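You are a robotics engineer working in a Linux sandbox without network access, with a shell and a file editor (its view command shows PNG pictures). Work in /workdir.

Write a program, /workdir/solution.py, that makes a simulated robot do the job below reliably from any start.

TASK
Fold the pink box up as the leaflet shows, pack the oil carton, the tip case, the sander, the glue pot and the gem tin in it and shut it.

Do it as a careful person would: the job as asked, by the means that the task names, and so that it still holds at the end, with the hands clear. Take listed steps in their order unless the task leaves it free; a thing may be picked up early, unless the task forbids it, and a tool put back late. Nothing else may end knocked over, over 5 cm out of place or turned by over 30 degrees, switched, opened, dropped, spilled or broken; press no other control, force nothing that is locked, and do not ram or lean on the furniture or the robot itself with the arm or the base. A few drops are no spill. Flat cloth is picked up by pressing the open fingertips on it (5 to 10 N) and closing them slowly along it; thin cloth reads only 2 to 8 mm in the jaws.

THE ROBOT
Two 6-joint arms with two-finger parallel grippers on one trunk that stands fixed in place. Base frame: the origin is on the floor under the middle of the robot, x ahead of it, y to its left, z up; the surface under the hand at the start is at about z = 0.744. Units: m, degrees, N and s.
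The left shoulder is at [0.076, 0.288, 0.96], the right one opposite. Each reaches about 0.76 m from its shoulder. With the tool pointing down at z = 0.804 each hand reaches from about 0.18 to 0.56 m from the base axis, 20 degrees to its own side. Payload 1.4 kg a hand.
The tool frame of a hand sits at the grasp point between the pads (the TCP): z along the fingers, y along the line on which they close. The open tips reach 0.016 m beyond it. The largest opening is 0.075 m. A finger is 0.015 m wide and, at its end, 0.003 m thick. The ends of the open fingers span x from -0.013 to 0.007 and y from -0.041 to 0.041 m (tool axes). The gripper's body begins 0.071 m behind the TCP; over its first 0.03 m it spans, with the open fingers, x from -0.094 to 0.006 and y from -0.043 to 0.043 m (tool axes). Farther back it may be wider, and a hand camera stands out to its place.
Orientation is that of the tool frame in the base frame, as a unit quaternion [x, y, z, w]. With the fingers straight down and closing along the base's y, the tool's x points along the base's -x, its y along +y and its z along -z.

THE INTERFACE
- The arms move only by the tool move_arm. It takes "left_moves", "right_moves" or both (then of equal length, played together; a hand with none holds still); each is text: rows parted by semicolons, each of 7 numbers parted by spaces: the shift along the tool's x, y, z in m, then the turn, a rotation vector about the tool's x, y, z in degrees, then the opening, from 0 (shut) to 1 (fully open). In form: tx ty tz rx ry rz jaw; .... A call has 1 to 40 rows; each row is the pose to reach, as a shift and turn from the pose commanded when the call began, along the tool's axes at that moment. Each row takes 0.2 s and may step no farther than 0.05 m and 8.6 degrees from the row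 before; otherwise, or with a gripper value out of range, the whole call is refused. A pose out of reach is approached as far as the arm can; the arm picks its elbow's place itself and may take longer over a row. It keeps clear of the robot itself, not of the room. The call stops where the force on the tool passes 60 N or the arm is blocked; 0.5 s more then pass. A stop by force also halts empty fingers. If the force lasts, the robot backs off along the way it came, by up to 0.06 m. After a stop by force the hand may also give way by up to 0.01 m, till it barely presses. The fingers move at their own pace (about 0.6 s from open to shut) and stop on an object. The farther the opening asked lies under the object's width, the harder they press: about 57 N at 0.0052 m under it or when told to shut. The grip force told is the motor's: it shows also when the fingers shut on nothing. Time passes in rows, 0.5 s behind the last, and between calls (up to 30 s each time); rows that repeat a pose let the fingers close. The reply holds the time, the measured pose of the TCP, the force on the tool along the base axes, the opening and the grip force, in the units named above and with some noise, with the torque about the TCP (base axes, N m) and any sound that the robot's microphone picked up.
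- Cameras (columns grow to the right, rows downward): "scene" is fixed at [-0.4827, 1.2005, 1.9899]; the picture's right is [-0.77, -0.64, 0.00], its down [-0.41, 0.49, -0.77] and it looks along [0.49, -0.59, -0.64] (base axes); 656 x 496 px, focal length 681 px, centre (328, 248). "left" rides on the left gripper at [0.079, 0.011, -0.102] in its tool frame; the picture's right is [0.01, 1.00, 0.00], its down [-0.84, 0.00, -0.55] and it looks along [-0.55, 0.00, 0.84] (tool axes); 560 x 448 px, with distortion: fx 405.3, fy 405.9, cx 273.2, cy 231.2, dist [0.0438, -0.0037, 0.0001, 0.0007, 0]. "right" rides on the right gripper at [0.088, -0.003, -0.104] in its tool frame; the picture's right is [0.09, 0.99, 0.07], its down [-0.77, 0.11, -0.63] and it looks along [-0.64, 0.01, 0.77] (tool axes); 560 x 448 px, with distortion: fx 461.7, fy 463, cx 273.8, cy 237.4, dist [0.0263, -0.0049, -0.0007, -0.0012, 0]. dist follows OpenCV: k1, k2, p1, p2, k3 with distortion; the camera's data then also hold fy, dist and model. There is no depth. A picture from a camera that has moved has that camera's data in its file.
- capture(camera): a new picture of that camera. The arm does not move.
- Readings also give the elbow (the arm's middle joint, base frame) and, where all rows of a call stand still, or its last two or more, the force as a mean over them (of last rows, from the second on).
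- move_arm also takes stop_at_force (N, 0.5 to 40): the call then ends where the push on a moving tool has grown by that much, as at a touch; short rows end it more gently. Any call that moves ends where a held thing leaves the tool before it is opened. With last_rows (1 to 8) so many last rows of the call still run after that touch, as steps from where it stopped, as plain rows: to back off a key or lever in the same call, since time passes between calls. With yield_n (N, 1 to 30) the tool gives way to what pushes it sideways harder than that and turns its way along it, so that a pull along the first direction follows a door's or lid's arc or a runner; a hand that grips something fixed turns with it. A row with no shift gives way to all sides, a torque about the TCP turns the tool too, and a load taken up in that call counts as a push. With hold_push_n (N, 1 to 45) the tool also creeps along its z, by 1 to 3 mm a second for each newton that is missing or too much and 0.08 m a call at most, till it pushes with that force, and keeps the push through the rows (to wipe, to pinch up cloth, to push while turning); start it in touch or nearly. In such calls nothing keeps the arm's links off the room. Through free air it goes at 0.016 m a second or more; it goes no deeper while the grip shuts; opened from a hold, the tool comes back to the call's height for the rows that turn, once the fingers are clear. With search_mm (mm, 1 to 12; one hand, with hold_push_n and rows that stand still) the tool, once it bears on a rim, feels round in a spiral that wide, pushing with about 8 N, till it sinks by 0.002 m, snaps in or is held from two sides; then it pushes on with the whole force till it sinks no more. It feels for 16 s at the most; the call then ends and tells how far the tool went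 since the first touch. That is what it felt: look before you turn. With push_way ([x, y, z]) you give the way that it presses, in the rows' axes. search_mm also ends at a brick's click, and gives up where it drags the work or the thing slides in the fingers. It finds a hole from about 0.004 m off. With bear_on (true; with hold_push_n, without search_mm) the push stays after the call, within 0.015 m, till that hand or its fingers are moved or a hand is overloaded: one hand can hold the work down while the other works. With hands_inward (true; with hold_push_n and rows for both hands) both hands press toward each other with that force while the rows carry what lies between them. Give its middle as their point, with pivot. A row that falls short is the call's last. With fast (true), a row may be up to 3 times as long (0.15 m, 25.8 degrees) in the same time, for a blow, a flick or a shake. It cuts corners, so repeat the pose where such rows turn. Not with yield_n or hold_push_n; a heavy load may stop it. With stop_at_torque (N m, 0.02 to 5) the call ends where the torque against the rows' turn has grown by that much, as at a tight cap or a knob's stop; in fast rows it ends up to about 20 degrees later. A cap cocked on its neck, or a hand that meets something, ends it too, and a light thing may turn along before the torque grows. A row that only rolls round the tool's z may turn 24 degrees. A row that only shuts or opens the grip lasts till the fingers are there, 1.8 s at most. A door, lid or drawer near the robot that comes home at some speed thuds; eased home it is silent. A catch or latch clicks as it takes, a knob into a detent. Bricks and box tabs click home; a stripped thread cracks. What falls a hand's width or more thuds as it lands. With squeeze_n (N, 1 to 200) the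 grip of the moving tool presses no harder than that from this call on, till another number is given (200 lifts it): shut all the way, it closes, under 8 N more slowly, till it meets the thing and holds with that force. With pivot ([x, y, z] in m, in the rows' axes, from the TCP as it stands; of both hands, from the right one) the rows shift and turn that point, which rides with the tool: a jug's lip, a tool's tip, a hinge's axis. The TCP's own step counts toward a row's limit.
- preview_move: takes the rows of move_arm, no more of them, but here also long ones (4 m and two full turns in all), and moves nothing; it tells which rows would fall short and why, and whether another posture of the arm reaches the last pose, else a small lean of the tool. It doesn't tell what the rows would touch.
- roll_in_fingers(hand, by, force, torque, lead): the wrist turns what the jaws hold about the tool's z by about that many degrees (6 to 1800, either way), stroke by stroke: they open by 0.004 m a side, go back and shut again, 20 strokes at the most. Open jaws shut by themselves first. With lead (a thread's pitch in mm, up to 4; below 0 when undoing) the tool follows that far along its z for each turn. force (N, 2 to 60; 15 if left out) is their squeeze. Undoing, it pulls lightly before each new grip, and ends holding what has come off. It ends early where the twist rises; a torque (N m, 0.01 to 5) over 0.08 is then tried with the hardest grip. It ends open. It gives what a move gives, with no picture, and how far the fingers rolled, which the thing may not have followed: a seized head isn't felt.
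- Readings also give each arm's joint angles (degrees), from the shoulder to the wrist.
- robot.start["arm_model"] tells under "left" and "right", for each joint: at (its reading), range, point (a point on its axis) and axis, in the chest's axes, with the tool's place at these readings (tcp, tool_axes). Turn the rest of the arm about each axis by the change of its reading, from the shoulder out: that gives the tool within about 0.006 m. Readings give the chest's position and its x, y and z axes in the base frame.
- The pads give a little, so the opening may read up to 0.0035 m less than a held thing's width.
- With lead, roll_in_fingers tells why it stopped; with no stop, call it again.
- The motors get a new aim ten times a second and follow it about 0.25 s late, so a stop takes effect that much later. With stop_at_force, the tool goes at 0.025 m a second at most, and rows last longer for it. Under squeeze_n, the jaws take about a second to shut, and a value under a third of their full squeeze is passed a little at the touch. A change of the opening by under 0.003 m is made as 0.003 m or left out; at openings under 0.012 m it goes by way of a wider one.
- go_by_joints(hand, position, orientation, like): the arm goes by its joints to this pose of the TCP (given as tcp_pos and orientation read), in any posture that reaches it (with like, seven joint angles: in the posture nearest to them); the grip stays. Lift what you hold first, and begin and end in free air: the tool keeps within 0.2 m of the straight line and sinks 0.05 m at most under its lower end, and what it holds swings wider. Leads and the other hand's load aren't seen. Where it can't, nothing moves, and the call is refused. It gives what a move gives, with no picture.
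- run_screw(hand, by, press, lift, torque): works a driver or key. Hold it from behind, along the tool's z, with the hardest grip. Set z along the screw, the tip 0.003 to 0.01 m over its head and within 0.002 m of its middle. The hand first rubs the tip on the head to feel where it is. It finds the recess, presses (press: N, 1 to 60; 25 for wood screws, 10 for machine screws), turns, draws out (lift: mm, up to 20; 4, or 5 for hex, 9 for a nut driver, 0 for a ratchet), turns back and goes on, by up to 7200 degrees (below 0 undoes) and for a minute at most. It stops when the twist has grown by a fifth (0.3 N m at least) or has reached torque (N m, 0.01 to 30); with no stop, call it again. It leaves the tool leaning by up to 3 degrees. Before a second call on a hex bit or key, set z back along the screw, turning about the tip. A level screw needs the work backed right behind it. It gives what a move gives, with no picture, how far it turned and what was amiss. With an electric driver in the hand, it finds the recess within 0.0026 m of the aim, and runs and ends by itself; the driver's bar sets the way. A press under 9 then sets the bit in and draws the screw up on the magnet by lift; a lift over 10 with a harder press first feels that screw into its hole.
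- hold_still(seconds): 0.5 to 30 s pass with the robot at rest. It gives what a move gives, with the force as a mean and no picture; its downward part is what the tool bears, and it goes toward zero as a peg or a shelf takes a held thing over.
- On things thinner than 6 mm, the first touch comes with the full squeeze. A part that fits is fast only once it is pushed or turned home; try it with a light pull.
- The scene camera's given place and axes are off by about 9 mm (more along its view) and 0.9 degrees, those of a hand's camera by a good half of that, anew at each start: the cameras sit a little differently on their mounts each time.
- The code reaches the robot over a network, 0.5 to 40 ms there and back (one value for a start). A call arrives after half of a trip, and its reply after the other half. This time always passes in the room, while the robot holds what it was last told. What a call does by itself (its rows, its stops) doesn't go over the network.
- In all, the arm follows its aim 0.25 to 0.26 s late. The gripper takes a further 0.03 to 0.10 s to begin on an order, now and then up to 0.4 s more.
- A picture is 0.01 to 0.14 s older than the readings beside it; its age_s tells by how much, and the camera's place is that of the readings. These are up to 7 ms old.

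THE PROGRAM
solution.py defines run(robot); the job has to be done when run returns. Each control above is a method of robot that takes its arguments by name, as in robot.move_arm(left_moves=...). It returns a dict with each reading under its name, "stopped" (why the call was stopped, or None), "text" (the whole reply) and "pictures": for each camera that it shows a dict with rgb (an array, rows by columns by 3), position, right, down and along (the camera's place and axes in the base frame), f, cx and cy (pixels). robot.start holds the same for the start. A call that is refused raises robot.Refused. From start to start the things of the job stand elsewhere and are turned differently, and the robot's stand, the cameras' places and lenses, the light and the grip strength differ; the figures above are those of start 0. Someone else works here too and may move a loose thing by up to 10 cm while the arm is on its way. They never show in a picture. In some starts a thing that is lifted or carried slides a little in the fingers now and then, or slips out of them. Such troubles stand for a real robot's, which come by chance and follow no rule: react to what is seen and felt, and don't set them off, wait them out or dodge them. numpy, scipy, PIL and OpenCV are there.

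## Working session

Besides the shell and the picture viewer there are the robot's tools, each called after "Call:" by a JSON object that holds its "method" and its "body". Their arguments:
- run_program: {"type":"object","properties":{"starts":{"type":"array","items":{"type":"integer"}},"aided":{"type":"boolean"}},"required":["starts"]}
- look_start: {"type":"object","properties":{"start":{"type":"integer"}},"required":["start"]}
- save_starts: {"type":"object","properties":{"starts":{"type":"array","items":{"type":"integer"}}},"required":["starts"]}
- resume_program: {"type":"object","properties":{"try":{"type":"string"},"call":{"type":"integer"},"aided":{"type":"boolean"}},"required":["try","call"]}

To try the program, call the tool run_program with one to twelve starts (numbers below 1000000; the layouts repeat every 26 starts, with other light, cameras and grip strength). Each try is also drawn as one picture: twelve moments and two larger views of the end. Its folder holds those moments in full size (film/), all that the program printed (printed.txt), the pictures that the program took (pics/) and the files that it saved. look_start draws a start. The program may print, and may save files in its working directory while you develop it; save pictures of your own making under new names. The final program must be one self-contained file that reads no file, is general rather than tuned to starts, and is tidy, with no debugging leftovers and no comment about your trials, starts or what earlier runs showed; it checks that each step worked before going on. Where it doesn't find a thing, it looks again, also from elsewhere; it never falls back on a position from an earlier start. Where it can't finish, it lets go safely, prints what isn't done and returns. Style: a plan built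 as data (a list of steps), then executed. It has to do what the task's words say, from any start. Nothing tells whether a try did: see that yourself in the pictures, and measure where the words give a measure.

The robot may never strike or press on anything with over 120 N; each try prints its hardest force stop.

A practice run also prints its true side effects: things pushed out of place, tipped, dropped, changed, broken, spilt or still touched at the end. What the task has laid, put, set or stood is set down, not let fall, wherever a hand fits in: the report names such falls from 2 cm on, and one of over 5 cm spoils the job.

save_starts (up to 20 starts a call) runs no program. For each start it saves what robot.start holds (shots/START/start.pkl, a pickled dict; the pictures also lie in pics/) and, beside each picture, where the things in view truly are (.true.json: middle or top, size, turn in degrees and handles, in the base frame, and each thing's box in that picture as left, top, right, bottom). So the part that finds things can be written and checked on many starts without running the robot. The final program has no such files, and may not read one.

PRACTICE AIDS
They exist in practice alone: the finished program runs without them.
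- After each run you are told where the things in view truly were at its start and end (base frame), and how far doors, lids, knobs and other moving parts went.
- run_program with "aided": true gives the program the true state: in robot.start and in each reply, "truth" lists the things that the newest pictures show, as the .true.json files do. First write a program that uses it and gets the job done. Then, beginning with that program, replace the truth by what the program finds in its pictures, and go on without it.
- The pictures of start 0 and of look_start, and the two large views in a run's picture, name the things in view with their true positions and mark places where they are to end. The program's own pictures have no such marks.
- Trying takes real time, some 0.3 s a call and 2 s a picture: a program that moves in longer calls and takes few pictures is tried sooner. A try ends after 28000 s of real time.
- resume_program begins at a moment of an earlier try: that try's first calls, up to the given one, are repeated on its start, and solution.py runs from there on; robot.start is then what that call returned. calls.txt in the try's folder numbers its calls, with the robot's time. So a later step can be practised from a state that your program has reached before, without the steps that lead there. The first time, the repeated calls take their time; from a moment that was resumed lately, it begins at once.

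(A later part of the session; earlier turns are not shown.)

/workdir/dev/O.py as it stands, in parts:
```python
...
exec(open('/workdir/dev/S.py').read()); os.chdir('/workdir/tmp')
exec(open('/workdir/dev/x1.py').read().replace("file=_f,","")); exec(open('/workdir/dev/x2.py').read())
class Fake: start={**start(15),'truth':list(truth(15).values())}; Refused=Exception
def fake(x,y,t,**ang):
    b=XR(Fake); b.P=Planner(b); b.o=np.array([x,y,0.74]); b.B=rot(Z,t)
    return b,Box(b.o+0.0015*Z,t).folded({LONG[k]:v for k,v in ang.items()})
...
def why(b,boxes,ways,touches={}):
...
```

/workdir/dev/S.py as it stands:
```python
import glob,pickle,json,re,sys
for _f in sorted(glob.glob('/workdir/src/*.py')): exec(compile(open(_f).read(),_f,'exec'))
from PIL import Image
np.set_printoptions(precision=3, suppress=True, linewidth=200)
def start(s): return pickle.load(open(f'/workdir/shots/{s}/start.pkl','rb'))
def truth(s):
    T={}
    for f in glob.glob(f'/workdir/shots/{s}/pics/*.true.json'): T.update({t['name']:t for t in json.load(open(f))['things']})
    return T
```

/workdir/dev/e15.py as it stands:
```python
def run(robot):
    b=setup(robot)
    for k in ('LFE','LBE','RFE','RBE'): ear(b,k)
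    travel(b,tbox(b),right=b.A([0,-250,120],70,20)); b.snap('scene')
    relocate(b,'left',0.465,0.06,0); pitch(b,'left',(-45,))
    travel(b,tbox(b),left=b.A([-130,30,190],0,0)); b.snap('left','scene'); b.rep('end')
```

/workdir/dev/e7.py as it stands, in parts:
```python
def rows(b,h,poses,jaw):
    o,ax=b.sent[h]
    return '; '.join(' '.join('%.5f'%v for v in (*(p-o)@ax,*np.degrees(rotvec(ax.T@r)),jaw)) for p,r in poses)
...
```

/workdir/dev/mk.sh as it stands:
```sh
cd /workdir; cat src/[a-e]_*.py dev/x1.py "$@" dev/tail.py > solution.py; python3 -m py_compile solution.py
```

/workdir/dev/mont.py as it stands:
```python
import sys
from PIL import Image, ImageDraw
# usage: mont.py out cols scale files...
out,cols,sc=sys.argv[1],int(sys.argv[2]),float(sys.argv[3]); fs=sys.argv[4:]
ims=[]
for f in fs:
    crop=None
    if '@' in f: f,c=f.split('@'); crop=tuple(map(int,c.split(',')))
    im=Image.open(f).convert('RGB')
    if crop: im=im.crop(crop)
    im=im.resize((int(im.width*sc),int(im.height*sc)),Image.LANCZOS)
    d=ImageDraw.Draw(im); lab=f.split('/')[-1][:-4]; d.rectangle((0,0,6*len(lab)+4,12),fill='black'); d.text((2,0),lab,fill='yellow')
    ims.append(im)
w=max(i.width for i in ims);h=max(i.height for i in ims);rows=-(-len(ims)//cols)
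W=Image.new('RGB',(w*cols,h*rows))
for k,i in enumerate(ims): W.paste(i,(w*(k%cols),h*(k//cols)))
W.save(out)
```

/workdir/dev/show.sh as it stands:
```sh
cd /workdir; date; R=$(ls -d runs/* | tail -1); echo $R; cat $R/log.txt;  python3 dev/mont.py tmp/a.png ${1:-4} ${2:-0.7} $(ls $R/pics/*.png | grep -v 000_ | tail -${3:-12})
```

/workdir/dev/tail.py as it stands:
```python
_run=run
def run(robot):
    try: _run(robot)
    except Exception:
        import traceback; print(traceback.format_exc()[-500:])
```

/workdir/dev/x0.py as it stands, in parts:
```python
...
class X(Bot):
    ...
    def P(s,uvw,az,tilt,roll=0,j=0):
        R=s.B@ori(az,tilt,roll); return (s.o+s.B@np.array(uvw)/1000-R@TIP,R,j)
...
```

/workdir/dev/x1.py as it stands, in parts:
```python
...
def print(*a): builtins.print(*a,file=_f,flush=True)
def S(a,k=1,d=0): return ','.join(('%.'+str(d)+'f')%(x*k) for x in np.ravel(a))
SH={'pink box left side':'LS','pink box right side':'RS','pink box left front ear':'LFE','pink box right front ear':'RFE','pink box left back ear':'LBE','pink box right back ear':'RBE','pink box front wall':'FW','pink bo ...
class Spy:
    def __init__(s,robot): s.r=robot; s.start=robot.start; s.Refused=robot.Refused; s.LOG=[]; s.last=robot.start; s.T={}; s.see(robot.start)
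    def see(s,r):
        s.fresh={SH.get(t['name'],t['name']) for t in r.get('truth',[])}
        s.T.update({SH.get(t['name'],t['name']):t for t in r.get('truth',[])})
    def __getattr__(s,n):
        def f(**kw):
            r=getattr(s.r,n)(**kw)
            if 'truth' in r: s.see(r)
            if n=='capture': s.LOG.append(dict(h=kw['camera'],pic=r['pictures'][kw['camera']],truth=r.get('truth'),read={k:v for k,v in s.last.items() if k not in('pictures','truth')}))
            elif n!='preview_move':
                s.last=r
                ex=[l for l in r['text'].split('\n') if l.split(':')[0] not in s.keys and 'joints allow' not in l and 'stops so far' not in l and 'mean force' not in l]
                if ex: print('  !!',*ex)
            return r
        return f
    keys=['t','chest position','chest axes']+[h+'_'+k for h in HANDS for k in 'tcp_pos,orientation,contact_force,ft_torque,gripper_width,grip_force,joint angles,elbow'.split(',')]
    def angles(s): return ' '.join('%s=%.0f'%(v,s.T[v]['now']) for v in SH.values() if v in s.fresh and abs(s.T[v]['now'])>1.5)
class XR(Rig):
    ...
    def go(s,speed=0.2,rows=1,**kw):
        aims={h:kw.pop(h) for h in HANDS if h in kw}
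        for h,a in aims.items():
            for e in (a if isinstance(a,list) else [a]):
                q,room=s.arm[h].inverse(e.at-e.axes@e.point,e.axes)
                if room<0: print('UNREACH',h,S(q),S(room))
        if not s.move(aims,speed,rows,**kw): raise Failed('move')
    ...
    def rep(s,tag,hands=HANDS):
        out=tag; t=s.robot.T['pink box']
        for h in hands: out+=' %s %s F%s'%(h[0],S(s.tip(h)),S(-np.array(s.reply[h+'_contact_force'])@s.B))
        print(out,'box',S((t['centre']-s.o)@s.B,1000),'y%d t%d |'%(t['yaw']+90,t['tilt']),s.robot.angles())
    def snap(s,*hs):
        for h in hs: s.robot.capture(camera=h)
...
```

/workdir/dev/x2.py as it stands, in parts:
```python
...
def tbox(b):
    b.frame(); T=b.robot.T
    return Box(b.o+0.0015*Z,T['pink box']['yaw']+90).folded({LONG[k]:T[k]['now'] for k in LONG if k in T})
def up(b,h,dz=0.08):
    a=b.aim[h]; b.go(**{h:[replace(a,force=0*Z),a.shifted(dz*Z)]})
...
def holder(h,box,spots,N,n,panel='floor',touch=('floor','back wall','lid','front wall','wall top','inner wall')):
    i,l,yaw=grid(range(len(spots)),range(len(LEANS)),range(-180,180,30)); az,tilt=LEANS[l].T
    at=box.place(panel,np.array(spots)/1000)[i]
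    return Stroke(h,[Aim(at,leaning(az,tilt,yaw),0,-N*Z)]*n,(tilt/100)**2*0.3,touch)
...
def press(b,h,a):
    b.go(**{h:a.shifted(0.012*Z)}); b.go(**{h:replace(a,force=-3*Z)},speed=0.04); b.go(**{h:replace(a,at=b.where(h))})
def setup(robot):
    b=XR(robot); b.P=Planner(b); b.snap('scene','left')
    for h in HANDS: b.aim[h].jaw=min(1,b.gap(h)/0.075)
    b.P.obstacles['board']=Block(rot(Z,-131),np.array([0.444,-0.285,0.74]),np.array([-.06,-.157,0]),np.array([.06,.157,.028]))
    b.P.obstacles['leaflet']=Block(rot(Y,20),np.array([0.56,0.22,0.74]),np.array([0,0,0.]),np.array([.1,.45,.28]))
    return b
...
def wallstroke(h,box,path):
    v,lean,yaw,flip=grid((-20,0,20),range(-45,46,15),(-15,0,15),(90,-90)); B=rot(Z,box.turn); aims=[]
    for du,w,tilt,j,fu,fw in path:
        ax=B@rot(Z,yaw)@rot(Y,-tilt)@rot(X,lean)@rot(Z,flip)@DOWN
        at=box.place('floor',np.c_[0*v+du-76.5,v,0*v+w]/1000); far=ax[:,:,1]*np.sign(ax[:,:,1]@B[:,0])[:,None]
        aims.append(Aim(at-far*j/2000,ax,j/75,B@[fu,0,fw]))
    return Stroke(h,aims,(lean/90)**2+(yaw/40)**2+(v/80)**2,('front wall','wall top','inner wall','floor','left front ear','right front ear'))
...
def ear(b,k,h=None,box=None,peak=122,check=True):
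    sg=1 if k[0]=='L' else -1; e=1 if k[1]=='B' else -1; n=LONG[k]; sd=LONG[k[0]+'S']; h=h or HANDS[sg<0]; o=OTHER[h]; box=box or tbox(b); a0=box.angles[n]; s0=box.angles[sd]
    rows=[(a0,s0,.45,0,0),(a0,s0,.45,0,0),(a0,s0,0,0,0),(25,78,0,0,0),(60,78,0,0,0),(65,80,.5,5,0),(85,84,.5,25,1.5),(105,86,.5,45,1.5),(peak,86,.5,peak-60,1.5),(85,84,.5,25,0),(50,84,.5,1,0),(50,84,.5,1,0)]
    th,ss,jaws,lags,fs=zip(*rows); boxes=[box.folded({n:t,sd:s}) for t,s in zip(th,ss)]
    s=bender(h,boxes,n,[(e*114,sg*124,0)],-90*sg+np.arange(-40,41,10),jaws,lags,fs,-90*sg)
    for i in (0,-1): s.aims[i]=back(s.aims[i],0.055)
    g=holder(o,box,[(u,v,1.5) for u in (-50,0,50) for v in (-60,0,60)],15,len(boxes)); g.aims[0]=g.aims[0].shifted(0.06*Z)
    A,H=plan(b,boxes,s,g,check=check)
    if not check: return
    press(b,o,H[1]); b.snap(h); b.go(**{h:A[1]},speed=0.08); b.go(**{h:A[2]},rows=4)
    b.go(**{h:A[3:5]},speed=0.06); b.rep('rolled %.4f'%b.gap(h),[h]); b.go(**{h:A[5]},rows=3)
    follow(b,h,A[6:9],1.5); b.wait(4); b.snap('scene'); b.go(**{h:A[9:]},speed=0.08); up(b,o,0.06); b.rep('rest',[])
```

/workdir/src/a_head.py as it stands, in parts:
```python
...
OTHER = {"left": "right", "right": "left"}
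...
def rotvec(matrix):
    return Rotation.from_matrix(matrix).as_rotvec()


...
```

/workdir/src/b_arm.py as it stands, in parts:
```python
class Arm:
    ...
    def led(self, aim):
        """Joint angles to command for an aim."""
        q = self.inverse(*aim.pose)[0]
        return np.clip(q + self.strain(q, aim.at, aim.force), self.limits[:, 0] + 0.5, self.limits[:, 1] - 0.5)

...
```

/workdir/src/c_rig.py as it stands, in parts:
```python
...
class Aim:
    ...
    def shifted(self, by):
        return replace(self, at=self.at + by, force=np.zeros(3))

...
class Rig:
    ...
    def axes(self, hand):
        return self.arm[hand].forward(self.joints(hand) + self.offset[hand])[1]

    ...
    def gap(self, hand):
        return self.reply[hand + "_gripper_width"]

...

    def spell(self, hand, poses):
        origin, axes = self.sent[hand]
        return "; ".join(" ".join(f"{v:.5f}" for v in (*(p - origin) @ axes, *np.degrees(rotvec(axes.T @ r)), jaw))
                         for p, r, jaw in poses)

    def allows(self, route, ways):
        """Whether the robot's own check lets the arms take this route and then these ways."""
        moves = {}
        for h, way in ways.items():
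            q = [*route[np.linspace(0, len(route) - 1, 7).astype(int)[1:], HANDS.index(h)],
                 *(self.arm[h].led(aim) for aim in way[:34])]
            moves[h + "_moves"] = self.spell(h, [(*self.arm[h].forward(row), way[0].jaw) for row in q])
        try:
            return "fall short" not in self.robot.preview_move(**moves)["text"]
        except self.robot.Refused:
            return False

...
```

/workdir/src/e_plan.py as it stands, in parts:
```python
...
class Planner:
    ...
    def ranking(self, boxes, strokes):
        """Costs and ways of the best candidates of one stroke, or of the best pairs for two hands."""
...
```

```bash
cd /workdir && grep ^plan runs/034_start15/log.txt | tail -5; python3 - <<'EOF'
s=open('dev/x1.py').read()
s=s.replace("            return r\n        return f","            elif 'fall short' in r['text']: print('  preview:',r['text'][:330].replace('\\n',' | '))\n            return r\n        return f")
open('dev/x1.py','w').write(s)
EOF
cat > tmp/t.py <<'EOF'
exec(open('/workdir/dev/O.py').read())
b,box=fake(.412,.058,-3,LS=85,RS=85,LFE=75,RFE=-10,LBE=75,RBE=-10)
def plan(b,boxes,*ss,check=0):
    c,w=b.P.ranking(boxes,ss)[0]; why(b,boxes,w)
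    for a in w['right']: print(S(b.arm['right'].led(a)))
    return list(w.values())
ear(b,'RFE',box=box,check=False)
EOF
python3 tmp/t.py
```

```text
plan 0.15 (1.3s) r at -113,-107,28 z 0.0,0.1,-1.0 x -1.0,-0.1,-0.0 l at 50,60,3 z 0.1,-0.2,-1.0 x 0.5,0.9,-0.1
plan 0.26 (3.6s) r at -113,-107,28 z -0.2,0.0,-1.0 x -1.0,-0.2,0.2 l at -0,60,3 z 0.2,0.0,-1.0 x -1.0,0.0,-0.2
plan 1.14 (5.4s) r at -113,-107,28 z 0.2,0.1,-1.0 x -1.0,-0.1,-0.2 l at 50,60,3 z 0.2,-0.3,-0.9 x 0.0,1.0,-0.3
plan 1.56 (5.8s) r at -113,-107,28 z -0.3,0.0,-0.9 x -0.9,-0.2,0.3 l at -0,60,3 z 0.2,0.0,-1.0 x -0.9,-0.5,-0.2
plan 11.36 (7.5s) r at -113,-107,28 z -0.5,-0.0,-0.9 x -0.9,-0.2,0.5 l at -0,60,3 z 0.2,-0.3,-0.9 x 0.0,1.0,-0.3
    right room 15 J6 @6 clear 16 ball21 @8 body 38 @1
    left room 40 J4 @0 clear 9 ball8 @1 body 69 @1
    gap 53 @8
42,26,105,45,86,35
42,33,108,35,86,35
42,33,108,35,86,35
39,30,115,26,81,68
39,30,116,26,81,103
39,34,108,31,83,103
40,38,100,36,87,104
40,40,95,40,88,103
38,42,93,42,89,102
40,38,101,37,86,103
42,36,104,36,86,94
41,29,101,46,86,93
```

```bash
cd /workdir && sed -i "s/for k in ('LFE','LBE','RFE','RBE')/for k in ('RFE','RBE')/" dev/e15.py && sed -i "s/(25,78,0,0,0),(60,78,0,0,0),(65,80,.5,5,0),(85,84,.5,25,1.5),(105,86,.5,45,1.5),(peak,86,/(25,84,0,0,0),(60,84,0,0,0),(65,85,.5,5,0),(85,88,.5,25,1.5),(105,90,.5,45,1.5),(peak,92,/" dev/x2.py && bash dev/mk.sh dev/x2.py dev/e15.py; grep move_arm runs/034_start15/calls.txt | tail -1
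```

```text
79 134.2 s move_arm
```

Call:
{"method": "resume_program", "body": {"try": "034_start15", "call": 79, "aided": true}}

```text
start 15: the program ran to its end; ended at 139 s after 5 calls; force stops 0; side effects: none; picture: runs/035_start15/film.png
truly, at the start (base frame, m): pink box middle [0.407, 0.054, 0.741], turned -92.0 degrees; oil carton middle [0.534, -0.373, 0.757], turned 80.0 degrees; pink box inside top [0.409, 0.054, 0.742], turned -92.0 degrees; tip case middle [0.472, -0.321, 0.756], turned 96.0 degrees; sander middle [0.426, -0.288, 0.757], turned 80.0 degrees; glue pot middle [0.368, -0.253, 0.757], turned 171.0 degrees; gem tin middle [0.367, -0.18, 0.758], turned -13.0 degrees; pink box wall top middle [0.279, 0.059, 0.741], turned to -0.0 degrees (shut 90.0, open 0.0); pink box inner wall middle [0.252, 0.06, 0.741], turned to 0.0 degrees (shut 90.0, open 0.0); pink box front wall middle [0.307, 0.058, 0.741], turned to -0.0 degrees (shut 90.0, open 0.0); pink box right front ear middle [0.301, -0.063, 0.741], turned to -0.0 degrees (shut 90.0, open 0.0); kit goods board middle [0.444, -0.285, 0.744], turned -131.0 degrees; pink box right side middle [0.403, -0.066, 0.741], turned to 0.0 degrees (shut 90.0, open 0.0); pink box left front ear middle [0.309, 0.178, 0.741], turned to -0.0 degrees (shut 90.0, open 0.0); pink box left side middle [0.412, 0.175, 0.741], turned to 0.0 degrees (shut 90.0, open 0.0); pink box back wall middle [0.508, 0.051, 0.741], turned to -0.0 degrees (shut 90.0, open 0.0)
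truly, at the end (base frame, m): pink box middle [0.412, 0.058, 0.741], turned -93.0 degrees; oil carton middle [0.534, -0.373, 0.757], turned 80.0 degrees; pink box inside top [0.414, 0.058, 0.742], turned -93.0 degrees; tip case middle [0.472, -0.321, 0.756], turned 96.0 degrees; sander middle [0.426, -0.288, 0.757], turned 80.0 degrees; glue pot middle [0.368, -0.253, 0.757], turned 171.0 degrees; gem tin middle [0.367, -0.18, 0.758], turned -13.0 degrees; pink box left back ear middle [0.495, 0.13, 0.77], turned to 75.1 degrees (shut 90.0, open 0.0); pink box front wall middle [0.311, 0.062, 0.741], turned to 0.2 degrees (shut 90.0, open 0.0); pink box left side middle [0.417, 0.159, 0.764], turned to 78.0 degrees (shut 90.0, open 0.0); pink box left front ear middle [0.335, 0.135, 0.77], turned to 74.9 degrees (shut 90.0, open 0.0); pink box wall top middle [0.284, 0.063, 0.741], turned to -0.0 degrees (shut 90.0, open 0.0); pink box right side middle [0.407, -0.041, 0.765], turned to 85.7 degrees (shut 90.0, open 0.0); pink box right front ear middle [0.305, -0.042, 0.764], turned to -11.5 degrees (shut 90.0, open 0.0); pink box inner wall middle [0.257, 0.065, 0.741], turned to -0.0 degrees (shut 90.0, open 0.0); pink box back wall middle [0.513, 0.053, 0.741], turned to -0.0 degrees (shut 90.0, open 0.0)
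truly, parts that move: pink box wall top turns from 90 (shut) to 0 (open) degrees: -0 at the start, -0 to -0 on the way, -0 at the end; pink box inner wall turns from 90 (shut) to 0 (open) degrees: 0 at the start, 0 to 0 on the way, -0 at the end; pink box front wall turns from 90 (shut) to 0 (open) degrees: -0 at the start, -0 to 0.3 on the way, 0.2 at the end; pink box right front ear turns from 90 (shut) to 0 (open) degrees: -0 at the start, -11.6 to -0 on the way, -11.5 at the end; pink box right side turns from 90 (shut) to 0 (open) degrees: 0 at the start, 0 to 85.7 on the way, 85.7 at the end; pink box left front ear turns from 90 (shut) to 0 (open) degrees: -0 at the start, -8.3 to 131 on the way, 74.9 at the end; pink box left side turns from 90 (shut) to 0 (open) degrees: 0 at the start, 0 to 84.8 on the way, 78 at the end; pink box back wall turns from 90 (shut) to 0 (open) degrees: -0 at the start, -0 to -0 on the way, -0 at the end
```

```bash
cd /workdir && head -6 runs/035_start15/log.txt
```

```text
plan 0.27 (1.5s) r at -113,-107,28 z -0.2,0.0,-1.0 x -1.0,-0.2,0.2 l at -0,60,3 z 0.2,0.0,-1.0 x -1.0,0.0,-0.2
  preview: right hand would fall short: row 11 (row 11: the arm would meet the other arm; short by 0.021 m and 270.0 degrees; another posture of the arm reaches the last pose)
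  rejected, route 0.0
plan 0.41 (4.1s) r at -113,-107,28 z 0.0,0.1,-1.0 x -1.0,-0.1,-0.0 l at -0,60,3 z -0.1,-0.3,-0.9 x -0.0,1.0,-0.3
  preview: right hand would fall short: row 11, 12, 13, 14, 15, 16, 17, 18 (row 11: joint 6 at its end (1 is at the shoulder); short by 0.01 m and 124.0 degrees; another posture of the arm reaches the last pose)
  rejected, route 0.0
```

```bash
cd /workdir && python3 - <<'EOF'
s=open('src/c_rig.py').read()
a=s.index("    def spell("); c=s.index("    def allows(")
s=s[:a]+'''    def spell(self, hand, poses):
        """Rows of text for poses; the rotation vectors run on smoothly beyond half a turn."""
        (origin, axes), last, rows = self.sent[hand], np.zeros(3), []
        for place, turned, jaw in poses:
            turn = np.degrees(rotvec(axes.T @ turned))
            last = min(turn, turn - 360 * turn / max(np.linalg.norm(turn), 1e-9), key=lambda t: np.linalg.norm(t - last))
            rows.append(" ".join(f"{v:.5f}" for v in (*(place - origin) @ axes, *last, jaw)))
        return "; ".join(rows)

'''+s[c:]
open('src/c_rig.py','w').write(s)
EOF
bash dev/mk.sh dev/x2.py dev/e15.py
```

```text
(no output)
```

Call:
{"method": "resume_program", "body": {"try": "034_start15", "call": 79, "aided": true}}

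```text
start 15: the program ran to its end; ended at 220 s after 62 calls; force stops 0; side effects: none; picture: runs/036_start15/film.png
truly, at the start (base frame, m): pink box middle [0.407, 0.054, 0.741], turned -92.0 degrees; oil carton middle [0.534, -0.373, 0.757], turned 80.0 degrees; pink box inside top [0.409, 0.054, 0.742], turned -92.0 degrees; tip case middle [0.472, -0.321, 0.756], turned 96.0 degrees; sander middle [0.426, -0.288, 0.757], turned 80.0 degrees; glue pot middle [0.368, -0.253, 0.757], turned 171.0 degrees; gem tin middle [0.367, -0.18, 0.758], turned -13.0 degrees; pink box wall top middle [0.279, 0.059, 0.741], turned to -0.0 degrees (shut 90.0, open 0.0); pink box inner wall middle [0.252, 0.06, 0.741], turned to 0.0 degrees (shut 90.0, open 0.0); pink box front wall middle [0.307, 0.058, 0.741], turned to -0.0 degrees (shut 90.0, open 0.0); pink box right front ear middle [0.301, -0.063, 0.741], turned to -0.0 degrees (shut 90.0, open 0.0); kit goods board middle [0.444, -0.285, 0.744], turned -131.0 degrees; pink box right side middle [0.403, -0.066, 0.741], turned to 0.0 degrees (shut 90.0, open 0.0); pink box left front ear middle [0.309, 0.178, 0.741], turned to -0.0 degrees (shut 90.0, open 0.0); pink box left side middle [0.412, 0.175, 0.741], turned to 0.0 degrees (shut 90.0, open 0.0); pink box back wall middle [0.508, 0.051, 0.741], turned to -0.0 degrees (shut 90.0, open 0.0)
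truly, at the end (base frame, m): pink box middle [0.468, 0.053, 0.741], turned -93.0 degrees; oil carton middle [0.534, -0.373, 0.757], turned 80.0 degrees; pink box inside top [0.469, 0.053, 0.742], turned -93.0 degrees; tip case middle [0.472, -0.321, 0.756], turned 96.0 degrees; sander middle [0.426, -0.288, 0.757], turned 80.0 degrees; glue pot middle [0.368, -0.253, 0.757], turned 171.0 degrees; gem tin middle [0.367, -0.18, 0.758], turned -13.0 degrees; kit goods board middle [0.444, -0.285, 0.744], turned -131.0 degrees; pink box left front ear middle [0.391, 0.136, 0.773], turned to 74.3 degrees (shut 90.0, open 0.0); pink box right side middle [0.463, -0.046, 0.765], turned to 83.5 degrees (shut 90.0, open 0.0); pink box inner wall middle [0.314, 0.061, 0.755], turned to 0.5 degrees (shut 90.0, open 0.0); pink box wall top middle [0.341, 0.059, 0.749], turned to 0.7 degrees (shut 90.0, open 0.0); pink box front wall middle [0.367, 0.058, 0.745], turned to 9.8 degrees (shut 90.0, open 0.0); pink box right front ear middle [0.383, -0.014, 0.768], turned to 74.2 degrees (shut 90.0, open 0.0); pink box left side middle [0.473, 0.158, 0.763], turned to 69.2 degrees (shut 90.0, open 0.0); pink box right back ear middle [0.548, -0.025, 0.767], turned to 65.8 degrees (shut 90.0, open 0.0)
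truly, parts that move: pink box wall top turns from 90 (shut) to 0 (open) degrees: -0 at the start, -0 to 1.1 on the way, 0.7 at the end; pink box inner wall turns from 90 (shut) to 0 (open) degrees: 0 at the start, 0 to 0.7 on the way, 0.5 at the end; pink box front wall turns from 90 (shut) to 0 (open) degrees: -0 at the start, -0 to 26.8 on the way, 9.8 at the end; pink box right front ear turns from 90 (shut) to 0 (open) degrees: -0 at the start, -13 to 130.7 on the way, 74.2 at the end; pink box right side turns from 90 (shut) to 0 (open) degrees: 0 at the start, 0 to 92.3 on the way, 83.5 at the end; pink box left front ear turns from 90 (shut) to 0 (open) degrees: -0 at the start, -0 to 74.9 on the way, 74.3 at the end; pink box left side turns from 90 (shut) to 0 (open) degrees: 0 at the start, 0 to 78 on the way, 69.2 at the end; pink box back wall turns from 90 (shut) to 0 (open) degrees: -0 at the start, -2.4 to 11.2 on the way, -0 at the end
```

```bash
cd /workdir && bash dev/show.sh 2 1 2 | cut -c1-170 | grep -v ^plan; tail -3 runs/036_start15/calls.txt
```

```text
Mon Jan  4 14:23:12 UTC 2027
runs/036_start15
rolled 0.0022 r -96,-65,33 F-4,-2,-1 box -1,-1,1 y-3 t0 | LS=78 RS=85 LFE=75 RFE=58 LBE=75
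  cmd -45,-48,27 f1.9 r -47,-51,31 F7,4,-2 box 4,2,1 y0 t0 | LS=78 RS=92 LFE=75 RFE=131 LBE=75
rest box 4,2,1 y0 t0 | LS=78 RS=86 LFE=75 RFE=75 LBE=75
rolled 0.0022 r 91,-61,33 F12,7,-0 box 0,0,1 y0 t0 | LS=78 RS=87 LFE=75 LBE=75 RBE=60
  cmd 39,-59,28 f1.2 r 39,-60,31 F-1,-1,1 box 0,0,1 y0 t0 | LS=78 RS=85 LFE=75 RFE=75 LBE=75 RBE=117
rest box 0,0,1 y0 t0 | LS=78 RS=84 LFE=75 RFE=75 LBE=75 RBE=66
grip 0.0022 l -2,101,23 F0,0,-2 box 2,2,1 y1 t0 | LS=76 RS=84 LFE=75 LBE=75
moved box 50,0,1 y1 t0 | LS=76 RS=84 LFE=75 RFE=75 LBE=75
grip 0.0022 l -2,100,17 F1,0,-2 box 2,2,1 y2 t0 | LS=75 LFE=75 RFE=75 LBE=75
pitch l -22,105,41 F-7,1,2 box -26,5,8 y-2 t4 | LS=77 RS=84 LFE=74 LBE=75 FW=3 BW=-2
pitch l -42,104,67 F-1,-1,-6 box -35,4,35 y-2 t27 | LS=78 RS=84 LFE=74 LBE=75 FW=27 BW=-2
rest box 2,-7,1 y-3 t0 | LS=69 RS=84 LFE=74 LBE=75 FW=10
end l -131,32,194 F-5,2,-0 r -39,-244,122 F-3,-1,0 box 0,0,1 y-3 t0 | LS=69 RS=84 LFE=74 RFE=74 RBE=66 FW=10
139 220.3 s move_arm
140 220.4 s capture
141 220.4 s capture
```

```bash
cd /workdir
python3 - <<'EOF'
s=open('dev/x2.py').read()
s=s.replace("for du,w,tilt,j,fu,fw in path:","for du,w,tilt,j,fu,fw,*k in path:").replace("at-far*j/2000","at-far*j/2000*(k[0] if k else 1)")
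s+='''def runpath(b,h,PATH,N=20,snap=()):
    box=tbox(b); o=OTHER[h]; spots=[(u,v,1.5) for u in (20,35,50) for v in (-70,-35,0,35,70)]
    s=wallstroke(h,box,PATH); g=holder(o,box,spots,N,len(PATH)); g.aims[0]=g.aims[0].shifted(0.06*Z)
    A,H=plan(b,[box]*len(PATH),s,g); press(b,o,H[1]); b.snap('scene',h)
    for i,(a,p) in enumerate(zip(A[1:],PATH[1:])):
        b.go(**{h:a},speed=0.06,rows=3); b.rep(S([p[0]-76.5,p[1]])+' g%.1f'%(b.gap(h)*1000),[h])
        if i+1 in snap: b.snap('scene',h)
    up(b,o); b.snap('scene','left'); b.rep('end',[])
'''
open('dev/x2.py','w').write(s)
s=open('dev/x1.py').read()
s=s.replace("if v in s.fresh and abs","if v in s.fresh and v not in HIDE and abs").replace("class Spy:","HIDE=[]\nclass Spy:")
open('dev/x1.py','w').write(s)
EOF
cat > dev/e16.py <<'EOF'
HIDE+=['LBE','RBE']
def E(t,f,d=12): return (-102.5*np.cos(np.radians(t)),102.5*np.sin(np.radians(t))-d,12,45,f,0,-1)
PATH=[(-115,70,12,45,0,0,-1),(-115,5,12,45,0,0,-1),E(10,5),E(20,6),E(30,6),E(45,4),E(60,3),E(75,2,18),E(85,2,22),(-9,80,0,0,0,0,0),(-9,80,0,0,0,0,0),(-20,76,0,0,-3,-2,0),(-30,69,0,0,-5,-4,0),(-37,62,0,0,-5,-5,0),(-40,54,-8,0,-5,-5,0),(-40,54,-8,0,-5,-5,0),(-20,74,-8,0,0,0,0),(0,79,-8,0,0,0,0),(0,79,0,30,0,0,0),(0,130,0,30,0,0,0)]
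def run(robot): runpath(setup(robot),'right',PATH,snap=(10,15))
EOF
bash dev/mk.sh dev/x2.py dev/e16.py
```

```text
(no output)
```

Call:
{"method": "resume_program", "body": {"try": "036_start15", "call": 139, "aided": true}}

```text
start 15: the program ran to its end; ended at 254 s after 35 calls; force stops 0; side effects: none; picture: runs/037_start15/film.png
truly, at the start (base frame, m): pink box middle [0.407, 0.054, 0.741], turned -92.0 degrees; oil carton middle [0.534, -0.373, 0.757], turned 80.0 degrees; pink box inside top [0.409, 0.054, 0.742], turned -92.0 degrees; tip case middle [0.472, -0.321, 0.756], turned 96.0 degrees; sander middle [0.426, -0.288, 0.757], turned 80.0 degrees; glue pot middle [0.368, -0.253, 0.757], turned 171.0 degrees; gem tin middle [0.367, -0.18, 0.758], turned -13.0 degrees; pink box wall top middle [0.279, 0.059, 0.741], turned to -0.0 degrees (shut 90.0, open 0.0); pink box inner wall middle [0.252, 0.06, 0.741], turned to 0.0 degrees (shut 90.0, open 0.0); pink box front wall middle [0.307, 0.058, 0.741], turned to -0.0 degrees (shut 90.0, open 0.0); pink box right front ear middle [0.301, -0.063, 0.741], turned to -0.0 degrees (shut 90.0, open 0.0); kit goods board middle [0.444, -0.285, 0.744], turned -131.0 degrees; pink box right side middle [0.403, -0.066, 0.741], turned to 0.0 degrees (shut 90.0, open 0.0); pink box left front ear middle [0.309, 0.178, 0.741], turned to -0.0 degrees (shut 90.0, open 0.0); pink box left side middle [0.412, 0.175, 0.741], turned to 0.0 degrees (shut 90.0, open 0.0); pink box back wall middle [0.508, 0.051, 0.741], turned to -0.0 degrees (shut 90.0, open 0.0)
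truly, at the end (base frame, m): pink box middle [0.467, 0.062, 0.741], turned -88.0 degrees; pink box inside top [0.469, 0.062, 0.742], turned -88.0 degrees; pink box left back ear middle [0.546, 0.143, 0.77], turned to 71.6 degrees (shut 90.0, open 0.0); pink box left side middle [0.463, 0.164, 0.764], turned to 75.2 degrees (shut 90.0, open 0.0); pink box inner wall middle [0.343, 0.056, 0.799], turned to 33.2 degrees (shut 90.0, open 0.0); pink box wall top middle [0.351, 0.057, 0.774], turned to 1.3 degrees (shut 90.0, open 0.0); pink box front wall middle [0.372, 0.058, 0.756], turned to 39.7 degrees (shut 90.0, open 0.0); pink box right front ear middle [0.39, -0.016, 0.771], turned to 74.9 degrees (shut 90.0, open 0.0); pink box left front ear middle [0.383, 0.134, 0.771], turned to 74.9 degrees (shut 90.0, open 0.0); pink box back wall middle [0.568, 0.066, 0.741], turned to -0.0 degrees (shut 90.0, open 0.0); pink box right side middle [0.472, -0.04, 0.764], turned to 76.6 degrees (shut 90.0, open 0.0); pink box right back ear middle [0.555, -0.012, 0.77], turned to 66.1 degrees (shut 90.0, open 0.0); pink box left lid wing middle [0.662, 0.181, 0.741], turned to 0.0 degrees (shut 90.0, open 0.0); pink box lid middle [0.664, 0.07, 0.741], turned to -0.0 degrees (shut 90.0, open 0.0); pink box right lid wing middle [0.671, -0.04, 0.741], turned to 0.1 degrees (shut 90.0, open 0.0); pink box lid flap middle [0.754, 0.074, 0.741], turned to 0.0 degrees (shut 90.0, open 0.0)
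truly, parts that move: pink box wall top turns from 90 (shut) to 0 (open) degrees: -0 at the start, -0.7 to 14.1 on the way, 1.3 at the end; pink box inner wall turns from 90 (shut) to 0 (open) degrees: 0 at the start, -0.6 to 66.9 on the way, 33.2 at the end; pink box front wall turns from 90 (shut) to 0 (open) degrees: -0 at the start, -0 to 82.2 on the way, 39.7 at the end; pink box right front ear turns from 90 (shut) to 0 (open) degrees: -0 at the start, -13 to 130.7 on the way, 74.9 at the end; pink box right side turns from 90 (shut) to 0 (open) degrees: 0 at the start, 0 to 92.3 on the way, 76.6 at the end; pink box left front ear turns from 90 (shut) to 0 (open) degrees: -0 at the start, -0 to 87.2 on the way, 74.9 at the end; pink box left side turns from 90 (shut) to 0 (open) degrees: 0 at the start, 0 to 78 on the way, 75.2 at the end; pink box back wall turns from 90 (shut) to 0 (open) degrees: -0 at the start, -1.3 to 0.2 on the way, -0 at the end
```

```bash
cd /workdir && bash dev/show.sh 3 0.8 6 | cut -c1-170; tail -3 runs/037_start15/calls.txt
```

```text
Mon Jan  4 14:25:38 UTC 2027
runs/037_start15
plan 0.15 (2.7s) r at -169,-0,11 z 0.2,0.5,-0.8 x 0.1,-0.9,-0.5 l at 50,70,3 z 0.2,0.0,-1.0 x -1.0,0.0,-0.2
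-192,5 g45.4 r -173,-0,15 F0,1,-2 box 0,0,1 y2 t0 | LS=76 RS=81 LFE=74 RFE=74 FW=10
-177,6 g45.9 r -149,1,18 F7,3,-2 box 0,0,1 y2 t0 | LS=76 RS=81 LFE=74 RFE=74 FW=16
-173,23 g45.9 r -141,1,40 F6,2,1 box 0,0,1 y2 t0 | LS=76 RS=81 LFE=74 RFE=74 FW=26
-165,39 g45.6 r -128,1,58 F5,1,1 box 0,0,1 y2 t0 | LS=76 RS=81 LFE=74 RFE=74 FW=36 WT=5 IW=4
-149,60 g45.6 r -110,0,76 F1,0,3 box 0,0,1 y2 t0 | LS=76 RS=78 LFE=75 RFE=77 FW=49 WT=6 IW=5
-128,77 g45.6 r -99,-1,85 F7,4,1 box 0,0,1 y2 t0 | LS=75 RS=77 LFE=79 RFE=80 FW=58 WT=6 IW=5
-103,81 g45.6 r -85,-1,90 F5,2,-2 box 0,0,1 y2 t0 | LS=75 RS=77 LFE=82 RFE=83 FW=66 WT=7 IW=6
-85,80 g45.6 r -63,-0,93 F6,3,-0 box 0,0,1 y2 t0 | LS=75 RS=77 LFE=87 RFE=87 FW=82 WT=6 IW=6
-86,80 g2.2 r -91,-0,87 F5,3,-0 box 1,-0,1 y2 t0 | LS=75 RS=77 LFE=86 RFE=86 FW=78 WT=6 IW=5
-86,80 g2.2 r -91,-0,87 F2,1,0 box 1,-0,1 y2 t0 | LS=75 RS=77 LFE=86 RFE=86 FW=78 WT=6 IW=5
-96,76 g2.2 r -107,1,82 F-6,-5,-3 box 1,-0,1 y2 t0 | LS=75 RS=77 LFE=80 RFE=81 FW=61 WT=13 IW=14
-106,69 g2.2 r -124,0,69 F-3,-1,-3 box 0,0,1 y2 t0 | LS=75 RS=77 LFE=75 RFE=75 FW=41 WT=14 IW=34
-114,62 g2.2 r -132,0,59 F-4,-3,-1 box 0,0,1 y2 t0 | LS=75 RS=77 LFE=75 RFE=75 FW=27 WT=14 IW=48
-116,54 g2.2 r -132,-0,51 F0,1,-2 box 0,0,1 y2 t0 | LS=75 RS=77 LFE=75 RFE=75 FW=18 WT=12 IW=66
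-116,54 g2.2 r -132,-0,52 F-0,1,-2 box 0,0,1 y2 t0 | LS=75 RS=77 LFE=75 RFE=75 FW=18 WT=12 IW=67
-96,74 g2.2 r -107,1,80 F-4,-2,-1 box 0,0,1 y2 t0 | LS=75 RS=77 LFE=77 RFE=78 FW=54 WT=4 IW=39
-76,79 g2.2 r -95,-1,84 F5,4,-1 box 0,0,1 y2 t0 | LS=75 RS=77 LFE=82 RFE=82 FW=65 WT=2 IW=32
-76,79 g30.0 r -86,1,84 F0,-0,-0 box 0,0,1 y2 t0 | LS=75 RS=77 LFE=80 RFE=81 FW=61 WT=3 IW=37
-76,130 g30.0 r -81,2,135 F-5,-3,2 box 0,0,1 y2 t0 | LS=75 RS=77 LFE=75 RFE=75 FW=40 IW=33
end box 0,0,1 y2 t0 | LS=75 RS=77 LFE=75 RFE=75 FW=40 IW=33
172 254.3 s move_arm
173 254.3 s capture
174 254.3 s capture
```

```bash
cd /workdir
cat > dev/e17.py <<'EOF'
HIDE+=['LBE','RBE']
PATH=[(-60,120,20,55,0,0),(-55,65,20,55,0,0),(-20,80,20,55,2,0),(8,86,20,55,3,-1),(28,81,20,55,3,-3),(38,68,20,55,3,-5),(41,57,20,55,2,-6),(39,42,15,52,1,-7),(34,30,8,46,0,-7),(30,22,0,40,0,-6),(20,20,0,28,0,-3),(12,20,0,18,0,-3),(4,20,0,0,0,-3),(4,20,0,0,0,-15),(4,20,0,0,0,-25),(4,20,0,0,0,0),(3,20,0,45,0,0,0),(3,90,0,45,0,0,0)]
def run(robot): runpath(setup(robot),'right',PATH,snap=(6,9,14))
EOF
bash dev/mk.sh dev/x2.py dev/e17.py
```

```text
(no output)
```

Call:
{"method": "resume_program", "body": {"try": "037_start15", "call": 172, "aided": true}}

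```text
start 15: the program ran to its end; ended at 284 s after 33 calls; force stops 0; side effects: starter box is still touched; starter box inner is still touched; picture: runs/038_start15/film.png
truly, at the start (base frame, m): pink box middle [0.407, 0.054, 0.741], turned -92.0 degrees; oil carton middle [0.534, -0.373, 0.757], turned 80.0 degrees; pink box inside top [0.409, 0.054, 0.742], turned -92.0 degrees; tip case middle [0.472, -0.321, 0.756], turned 96.0 degrees; sander middle [0.426, -0.288, 0.757], turned 80.0 degrees; glue pot middle [0.368, -0.253, 0.757], turned 171.0 degrees; gem tin middle [0.367, -0.18, 0.758], turned -13.0 degrees; pink box wall top middle [0.279, 0.059, 0.741], turned to -0.0 degrees (shut 90.0, open 0.0); pink box inner wall middle [0.252, 0.06, 0.741], turned to 0.0 degrees (shut 90.0, open 0.0); pink box front wall middle [0.307, 0.058, 0.741], turned to -0.0 degrees (shut 90.0, open 0.0); pink box right front ear middle [0.301, -0.063, 0.741], turned to -0.0 degrees (shut 90.0, open 0.0); kit goods board middle [0.444, -0.285, 0.744], turned -131.0 degrees; pink box right side middle [0.403, -0.066, 0.741], turned to 0.0 degrees (shut 90.0, open 0.0); pink box left front ear middle [0.309, 0.178, 0.741], turned to -0.0 degrees (shut 90.0, open 0.0); pink box left side middle [0.412, 0.175, 0.741], turned to 0.0 degrees (shut 90.0, open 0.0); pink box back wall middle [0.508, 0.051, 0.741], turned to -0.0 degrees (shut 90.0, open 0.0)
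truly, at the end (base frame, m): pink box middle [0.467, 0.062, 0.741], turned -88.0 degrees; pink box inside top [0.469, 0.062, 0.742], turned -88.0 degrees; pink box inner wall middle [0.38, 0.059, 0.809], turned to 58.9 degrees (shut 90.0, open 0.0); pink box left side middle [0.463, 0.162, 0.765], turned to 81.2 degrees (shut 90.0, open 0.0); pink box wall top middle [0.368, 0.058, 0.787], turned to 3.0 degrees (shut 90.0, open 0.0); pink box left back ear middle [0.546, 0.14, 0.768], turned to 71.6 degrees (shut 90.0, open 0.0); pink box front wall middle [0.38, 0.059, 0.762], turned to 63.6 degrees (shut 90.0, open 0.0); pink box right front ear middle [0.394, -0.012, 0.769], turned to 83.7 degrees (shut 90.0, open 0.0); pink box left front ear middle [0.388, 0.131, 0.769], turned to 83.8 degrees (shut 90.0, open 0.0); pink box back wall middle [0.568, 0.066, 0.741], turned to 0.0 degrees (shut 90.0, open 0.0); pink box right side middle [0.471, -0.038, 0.765], turned to 81.1 degrees (shut 90.0, open 0.0); pink box right back ear middle [0.554, -0.01, 0.768], turned to 66.1 degrees (shut 90.0, open 0.0); pink box left lid wing middle [0.662, 0.181, 0.741], turned to 0.0 degrees (shut 90.0, open 0.0); pink box lid middle [0.663, 0.07, 0.741], turned to -0.0 degrees (shut 90.0, open 0.0); pink box right lid wing middle [0.671, -0.04, 0.741], turned to 0.1 degrees (shut 90.0, open 0.0); pink box lid flap middle [0.754, 0.074, 0.741], turned to 0.0 degrees (shut 90.0, open 0.0)
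truly, parts that move: pink box wall top turns from 90 (shut) to 0 (open) degrees: -0 at the start, -0.7 to 14.1 on the way, 3 at the end; pink box inner wall turns from 90 (shut) to 0 (open) degrees: 0 at the start, -0.6 to 95.9 on the way, 58.9 at the end; pink box front wall turns from 90 (shut) to 0 (open) degrees: -0 at the start, -0 to 92.5 on the way, 63.6 at the end; pink box right front ear turns from 90 (shut) to 0 (open) degrees: -0 at the start, -0 to 101.5 on the way, 83.7 at the end; pink box right side turns from 90 (shut) to 0 (open) degrees: 0 at the start, 0 to 81.1 on the way, 81.1 at the end; pink box left front ear turns from 90 (shut) to 0 (open) degrees: -0 at the start, -0 to 104.2 on the way, 83.8 at the end; pink box left side turns from 90 (shut) to 0 (open) degrees: 0 at the start, 0 to 81.2 on the way, 81.2 at the end; pink box back wall turns from 90 (shut) to 0 (open) degrees: -0 at the start, -0 to -0 on the way, 0 at the end
```

```bash
cd /workdir && bash dev/show.sh 4 0.7 8 | cut -c1-170; tail -3 runs/038_start15/calls.txt
```

```text
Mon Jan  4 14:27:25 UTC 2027
runs/038_start15
plan 0.55 (2.3s) r at -156,-7,57 z 0.1,0.6,-0.8 x 0.4,-0.8,-0.5 l at 20,70,3 z 0.1,-0.2,-1.0 x -0.5,0.9,-0.2
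  preview: right hand would fall short: row 22, 23, 24 (row 22: the arm would meet the other arm; short by 0.017 m and 3.0 degrees; another posture of the arm reaches the
  rejected, route 0.0
plan 0.56 (3.6s) r at -157,-0,57 z 0.3,0.5,-0.8 x 0.2,-0.9,-0.5 l at 35,70,3 z 0.2,0.0,-1.0 x -0.9,0.5,-0.2
-132,65 g55.1 r -155,-2,60 F2,2,-2 box 0,0,1 y2 t0 | LS=75 RS=77 LFE=75 RFE=75 FW=39 IW=33
-96,80 g55.1 r -108,-1,82 F4,3,-1 box 0,0,1 y2 t0 | LS=75 RS=77 LFE=75 RFE=75 FW=40 IW=33
-68,86 g55.1 r -81,-1,89 F5,3,-3 box 0,0,1 y2 t0 | LS=75 RS=76 LFE=78 RFE=79 FW=56 IW=41
-48,81 g55.1 r -61,-1,86 F3,2,-6 box 0,0,1 y2 t0 | LS=75 RS=76 LFE=82 RFE=83 FW=68 IW=54
-38,68 g54.8 r -43,-1,79 F3,2,-8 box 0,0,1 y2 t0 | LS=75 RS=76 LFE=86 RFE=87 FW=80 IW=69
-36,57 g54.5 r -35,-1,75 F5,4,-9 box 0,0,1 y2 t0 | LS=76 RS=77 LFE=99 RFE=96 FW=89 IW=73
-38,42 g51.0 r -34,1,71 F4,4,-15 box 0,0,1 y2 t0 | LS=77 RS=78 LFE=104 FW=92 WT=12 IW=74
-42,30 g47.5 r -35,1,66 F5,6,-16 box 0,0,1 y2 t0 | LS=78 RS=78 LFE=104 FW=92 WT=12 IW=76
-46,22 g40.2 r -37,1,63 F4,5,-15 box 0,0,1 y2 t0 | LS=78 RS=78 LFE=104 FW=92 WT=12 IW=77
-56,20 g27.8 r -42,2,63 F0,5,-14 box 0,0,1 y2 t0 | LS=79 RS=79 RFE=101 FW=92 WT=12 IW=78
-64,20 g18.1 r -47,2,62 F-0,3,-14 box 0,0,1 y2 t0 | LS=79 RS=79 RFE=101 FW=92 WT=12 IW=78
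-72,20 g0.0 r -55,2,61 F4,5,-13 box 0,0,1 y3 t0 | LS=79 RS=79 RFE=101 FW=92 WT=12 IW=79
-72,20 g0.0 r -56,0,57 F7,6,-22 box 0,0,1 y3 t0 | LS=80 RS=80 RFE=101 FW=92 WT=13 IW=80
-72,20 g0.0 r -61,-4,47 F7,6,-30 box 0,0,1 y3 t0 | LS=81 RS=80 RFE=102 FW=92 WT=14 IW=82
-72,20 g0.0 r -55,2,60 F7,7,-9 box 1,-0,1 y3 t0 | LS=81 RS=81 RFE=101 FW=92 WT=14 IW=83
-74,20 g44.8 r -40,3,62 F-1,3,-9 box 0,0,1 y2 t0 | LS=81 RS=81 RFE=89 FW=87 WT=12 IW=96
  !! right hand out of reach, approached as far as the arm can: row 5 (row 5: the arm would meet the other arm; short by 0.006 m and 0.0 degrees)
run
    def run(robot): runpath(setup(robot),'right',PATH,snap=(6,9,14))
                    ~~~~~~~^^^^^^^^^^^^^^^^^^^^^^^^^^^^^^^^^^^^^^^^^
  File "solution.py", line 704, in runpath
    b.go(**{h:a},speed=0.06,rows=3); b.rep(S([p[0]-76.5,p[1]])+' g%.1f'%(b.gap(h)*1000),[h])
    ~~~~^^^^^^^^^^^^^^^^^^^^^^^^^^^
  File "solution.py", line 545, in go
    if not s.move(aims,speed,rows,**kw): raise Failed('move')
                                         ^^^^^^^^^^^^^^^^^^^^
<run_path>.Failed: move

203 281.8 s move_arm
204 282.9 s move_arm
205 284.5 s move_arm
```

```bash
cd /workdir
cat > dev/e17.py <<'EOF'
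HIDE+=['LBE','RBE']
PATH=[(-60,110,15,20,0,0),(-55,30,15,20,0,0),(-20,42,15,20,3,0),(0,48,15,40,5,0),(3,62,18,55,6,0),(20,64,20,55,5,-3),(38,60,20,55,4,-5),(43,50,15,55,2,-6),(39,38,10,50,1,-7),(34,30,5,44,0,-7),(28,22,0,36,0,-6),(20,22,0,26,0,-3),(12,22,0,16,0,-3),(3,24,0,0,0,-3,0),(3,20,0,0,0,-15,0),(3,20,0,0,0,0,0),(3,20,0,45,0,0,0),(3,90,0,45,0,0,0)]
def run(robot): runpath(setup(robot),'right',PATH,snap=(6,9,14))
EOF
sed -i 's/spots=\[(u,v,1.5) for u in (20,35,50) for v in (-70,-35,0,35,70)\]/spots=[(u,v,1.5) for u in (50,) for v in (-70,-35,0,35,70)]/' dev/x2.py; bash dev/mk.sh dev/x2.py dev/e17.py
```

```text
(no output)
```

Call:
{"method": "resume_program", "body": {"try": "037_start15", "call": 172, "aided": true}}

```text
start 15: the program ran to its end; ended at 254 s after 2 calls; force stops 0; side effects: none; picture: runs/039_start15/film.png
truly, at the start (base frame, m): pink box middle [0.407, 0.054, 0.741], turned -92.0 degrees; oil carton middle [0.534, -0.373, 0.757], turned 80.0 degrees; pink box inside top [0.409, 0.054, 0.742], turned -92.0 degrees; tip case middle [0.472, -0.321, 0.756], turned 96.0 degrees; sander middle [0.426, -0.288, 0.757], turned 80.0 degrees; glue pot middle [0.368, -0.253, 0.757], turned 171.0 degrees; gem tin middle [0.367, -0.18, 0.758], turned -13.0 degrees; pink box wall top middle [0.279, 0.059, 0.741], turned to -0.0 degrees (shut 90.0, open 0.0); pink box inner wall middle [0.252, 0.06, 0.741], turned to 0.0 degrees (shut 90.0, open 0.0); pink box front wall middle [0.307, 0.058, 0.741], turned to -0.0 degrees (shut 90.0, open 0.0); pink box right front ear middle [0.301, -0.063, 0.741], turned to -0.0 degrees (shut 90.0, open 0.0); kit goods board middle [0.444, -0.285, 0.744], turned -131.0 degrees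; pink box right side middle [0.403, -0.066, 0.741], turned to 0.0 degrees (shut 90.0, open 0.0); pink box left front ear middle [0.309, 0.178, 0.741], turned to -0.0 degrees (shut 90.0, open 0.0); pink box left side middle [0.412, 0.175, 0.741], turned to 0.0 degrees (shut 90.0, open 0.0); pink box back wall middle [0.508, 0.051, 0.741], turned to -0.0 degrees (shut 90.0, open 0.0)
truly, at the end (base frame, m): pink box middle [0.467, 0.062, 0.741], turned -88.0 degrees; pink box inside top [0.469, 0.062, 0.742], turned -88.0 degrees; pink box left back ear middle [0.546, 0.143, 0.77], turned to 71.6 degrees (shut 90.0, open 0.0); pink box left side middle [0.463, 0.164, 0.764], turned to 75.2 degrees (shut 90.0, open 0.0); pink box inner wall middle [0.343, 0.056, 0.799], turned to 33.2 degrees (shut 90.0, open 0.0); pink box wall top middle [0.351, 0.057, 0.774], turned to 1.3 degrees (shut 90.0, open 0.0); pink box front wall middle [0.372, 0.058, 0.756], turned to 39.7 degrees (shut 90.0, open 0.0); pink box right front ear middle [0.39, -0.016, 0.771], turned to 74.9 degrees (shut 90.0, open 0.0); pink box left front ear middle [0.383, 0.134, 0.771], turned to 74.9 degrees (shut 90.0, open 0.0); pink box back wall middle [0.568, 0.066, 0.741], turned to -0.0 degrees (shut 90.0, open 0.0); pink box right side middle [0.472, -0.04, 0.764], turned to 76.6 degrees (shut 90.0, open 0.0); pink box right back ear middle [0.555, -0.012, 0.77], turned to 66.1 degrees (shut 90.0, open 0.0); pink box left lid wing middle [0.662, 0.181, 0.741], turned to 0.0 degrees (shut 90.0, open 0.0); pink box lid middle [0.664, 0.07, 0.741], turned to -0.0 degrees (shut 90.0, open 0.0); pink box right lid wing middle [0.671, -0.04, 0.741], turned to 0.1 degrees (shut 90.0, open 0.0);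 pink box lid flap middle [0.754, 0.074, 0.741], turned to 0.0 degrees (shut 90.0, open 0.0)
truly, parts that move: pink box wall top turns from 90 (shut) to 0 (open) degrees: -0 at the start, -0 to 1.3 on the way, 1.3 at the end; pink box inner wall turns from 90 (shut) to 0 (open) degrees: 0 at the start, 0 to 33.2 on the way, 33.2 at the end; pink box front wall turns from 90 (shut) to 0 (open) degrees: -0 at the start, -0 to 39.7 on the way, 39.7 at the end; pink box right front ear turns from 90 (shut) to 0 (open) degrees: -0 at the start, -0 to 74.9 on the way, 74.9 at the end; pink box right side turns from 90 (shut) to 0 (open) degrees: 0 at the start, 0 to 76.6 on the way, 76.6 at the end; pink box left front ear turns from 90 (shut) to 0 (open) degrees: -0 at the start, -0 to 74.9 on the way, 74.9 at the end; pink box left side turns from 90 (shut) to 0 (open) degrees: 0 at the start, 0 to 75.2 on the way, 75.2 at the end; pink box back wall turns from 90 (shut) to 0 (open) degrees: -0 at the start, -0 to -0 on the way, -0 at the end
```

```bash
cd /workdir && bash dev/show.sh 4 0.7 8 | cut -c1-170; tail -3 runs/039_start15/calls.txt
```

```text
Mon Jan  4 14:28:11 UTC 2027
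runs/039_start15
plan 8.20 (2.4s) r at -141,-20,29 z 0.2,0.3,-0.9 x 0.1,-1.0,-0.2 l at 50,70,3 z 0.2,-0.3,-0.9 x -0.5,0.8,-0.3
le "solution.py", line 712, in run
    try: _run(robot)
         ~~~~^^^^^^^
  File "solution.py", line 709, in run
    def run(robot): runpath(setup(robot),'right',PATH,snap=(6,9,14))
                    ~~~~~~~^^^^^^^^^^^^^^^^^^^^^^^^^^^^^^^^^^^^^^^^^
  File "solution.py", line 702, in runpath
    A,H=plan(b,[box]*len(PATH),s,g); press(b,o,H[1]); b.snap('scene',h)
        ~~~~^^^^^^^^^^^^^^^^^^^^^^^
  File "solution.py", line 617, in plan
    raise Failed('no plan')
<run_path>.Failed: no plan

172 254.3 s move_arm
173 254.3 s capture
174 254.4 s capture
```

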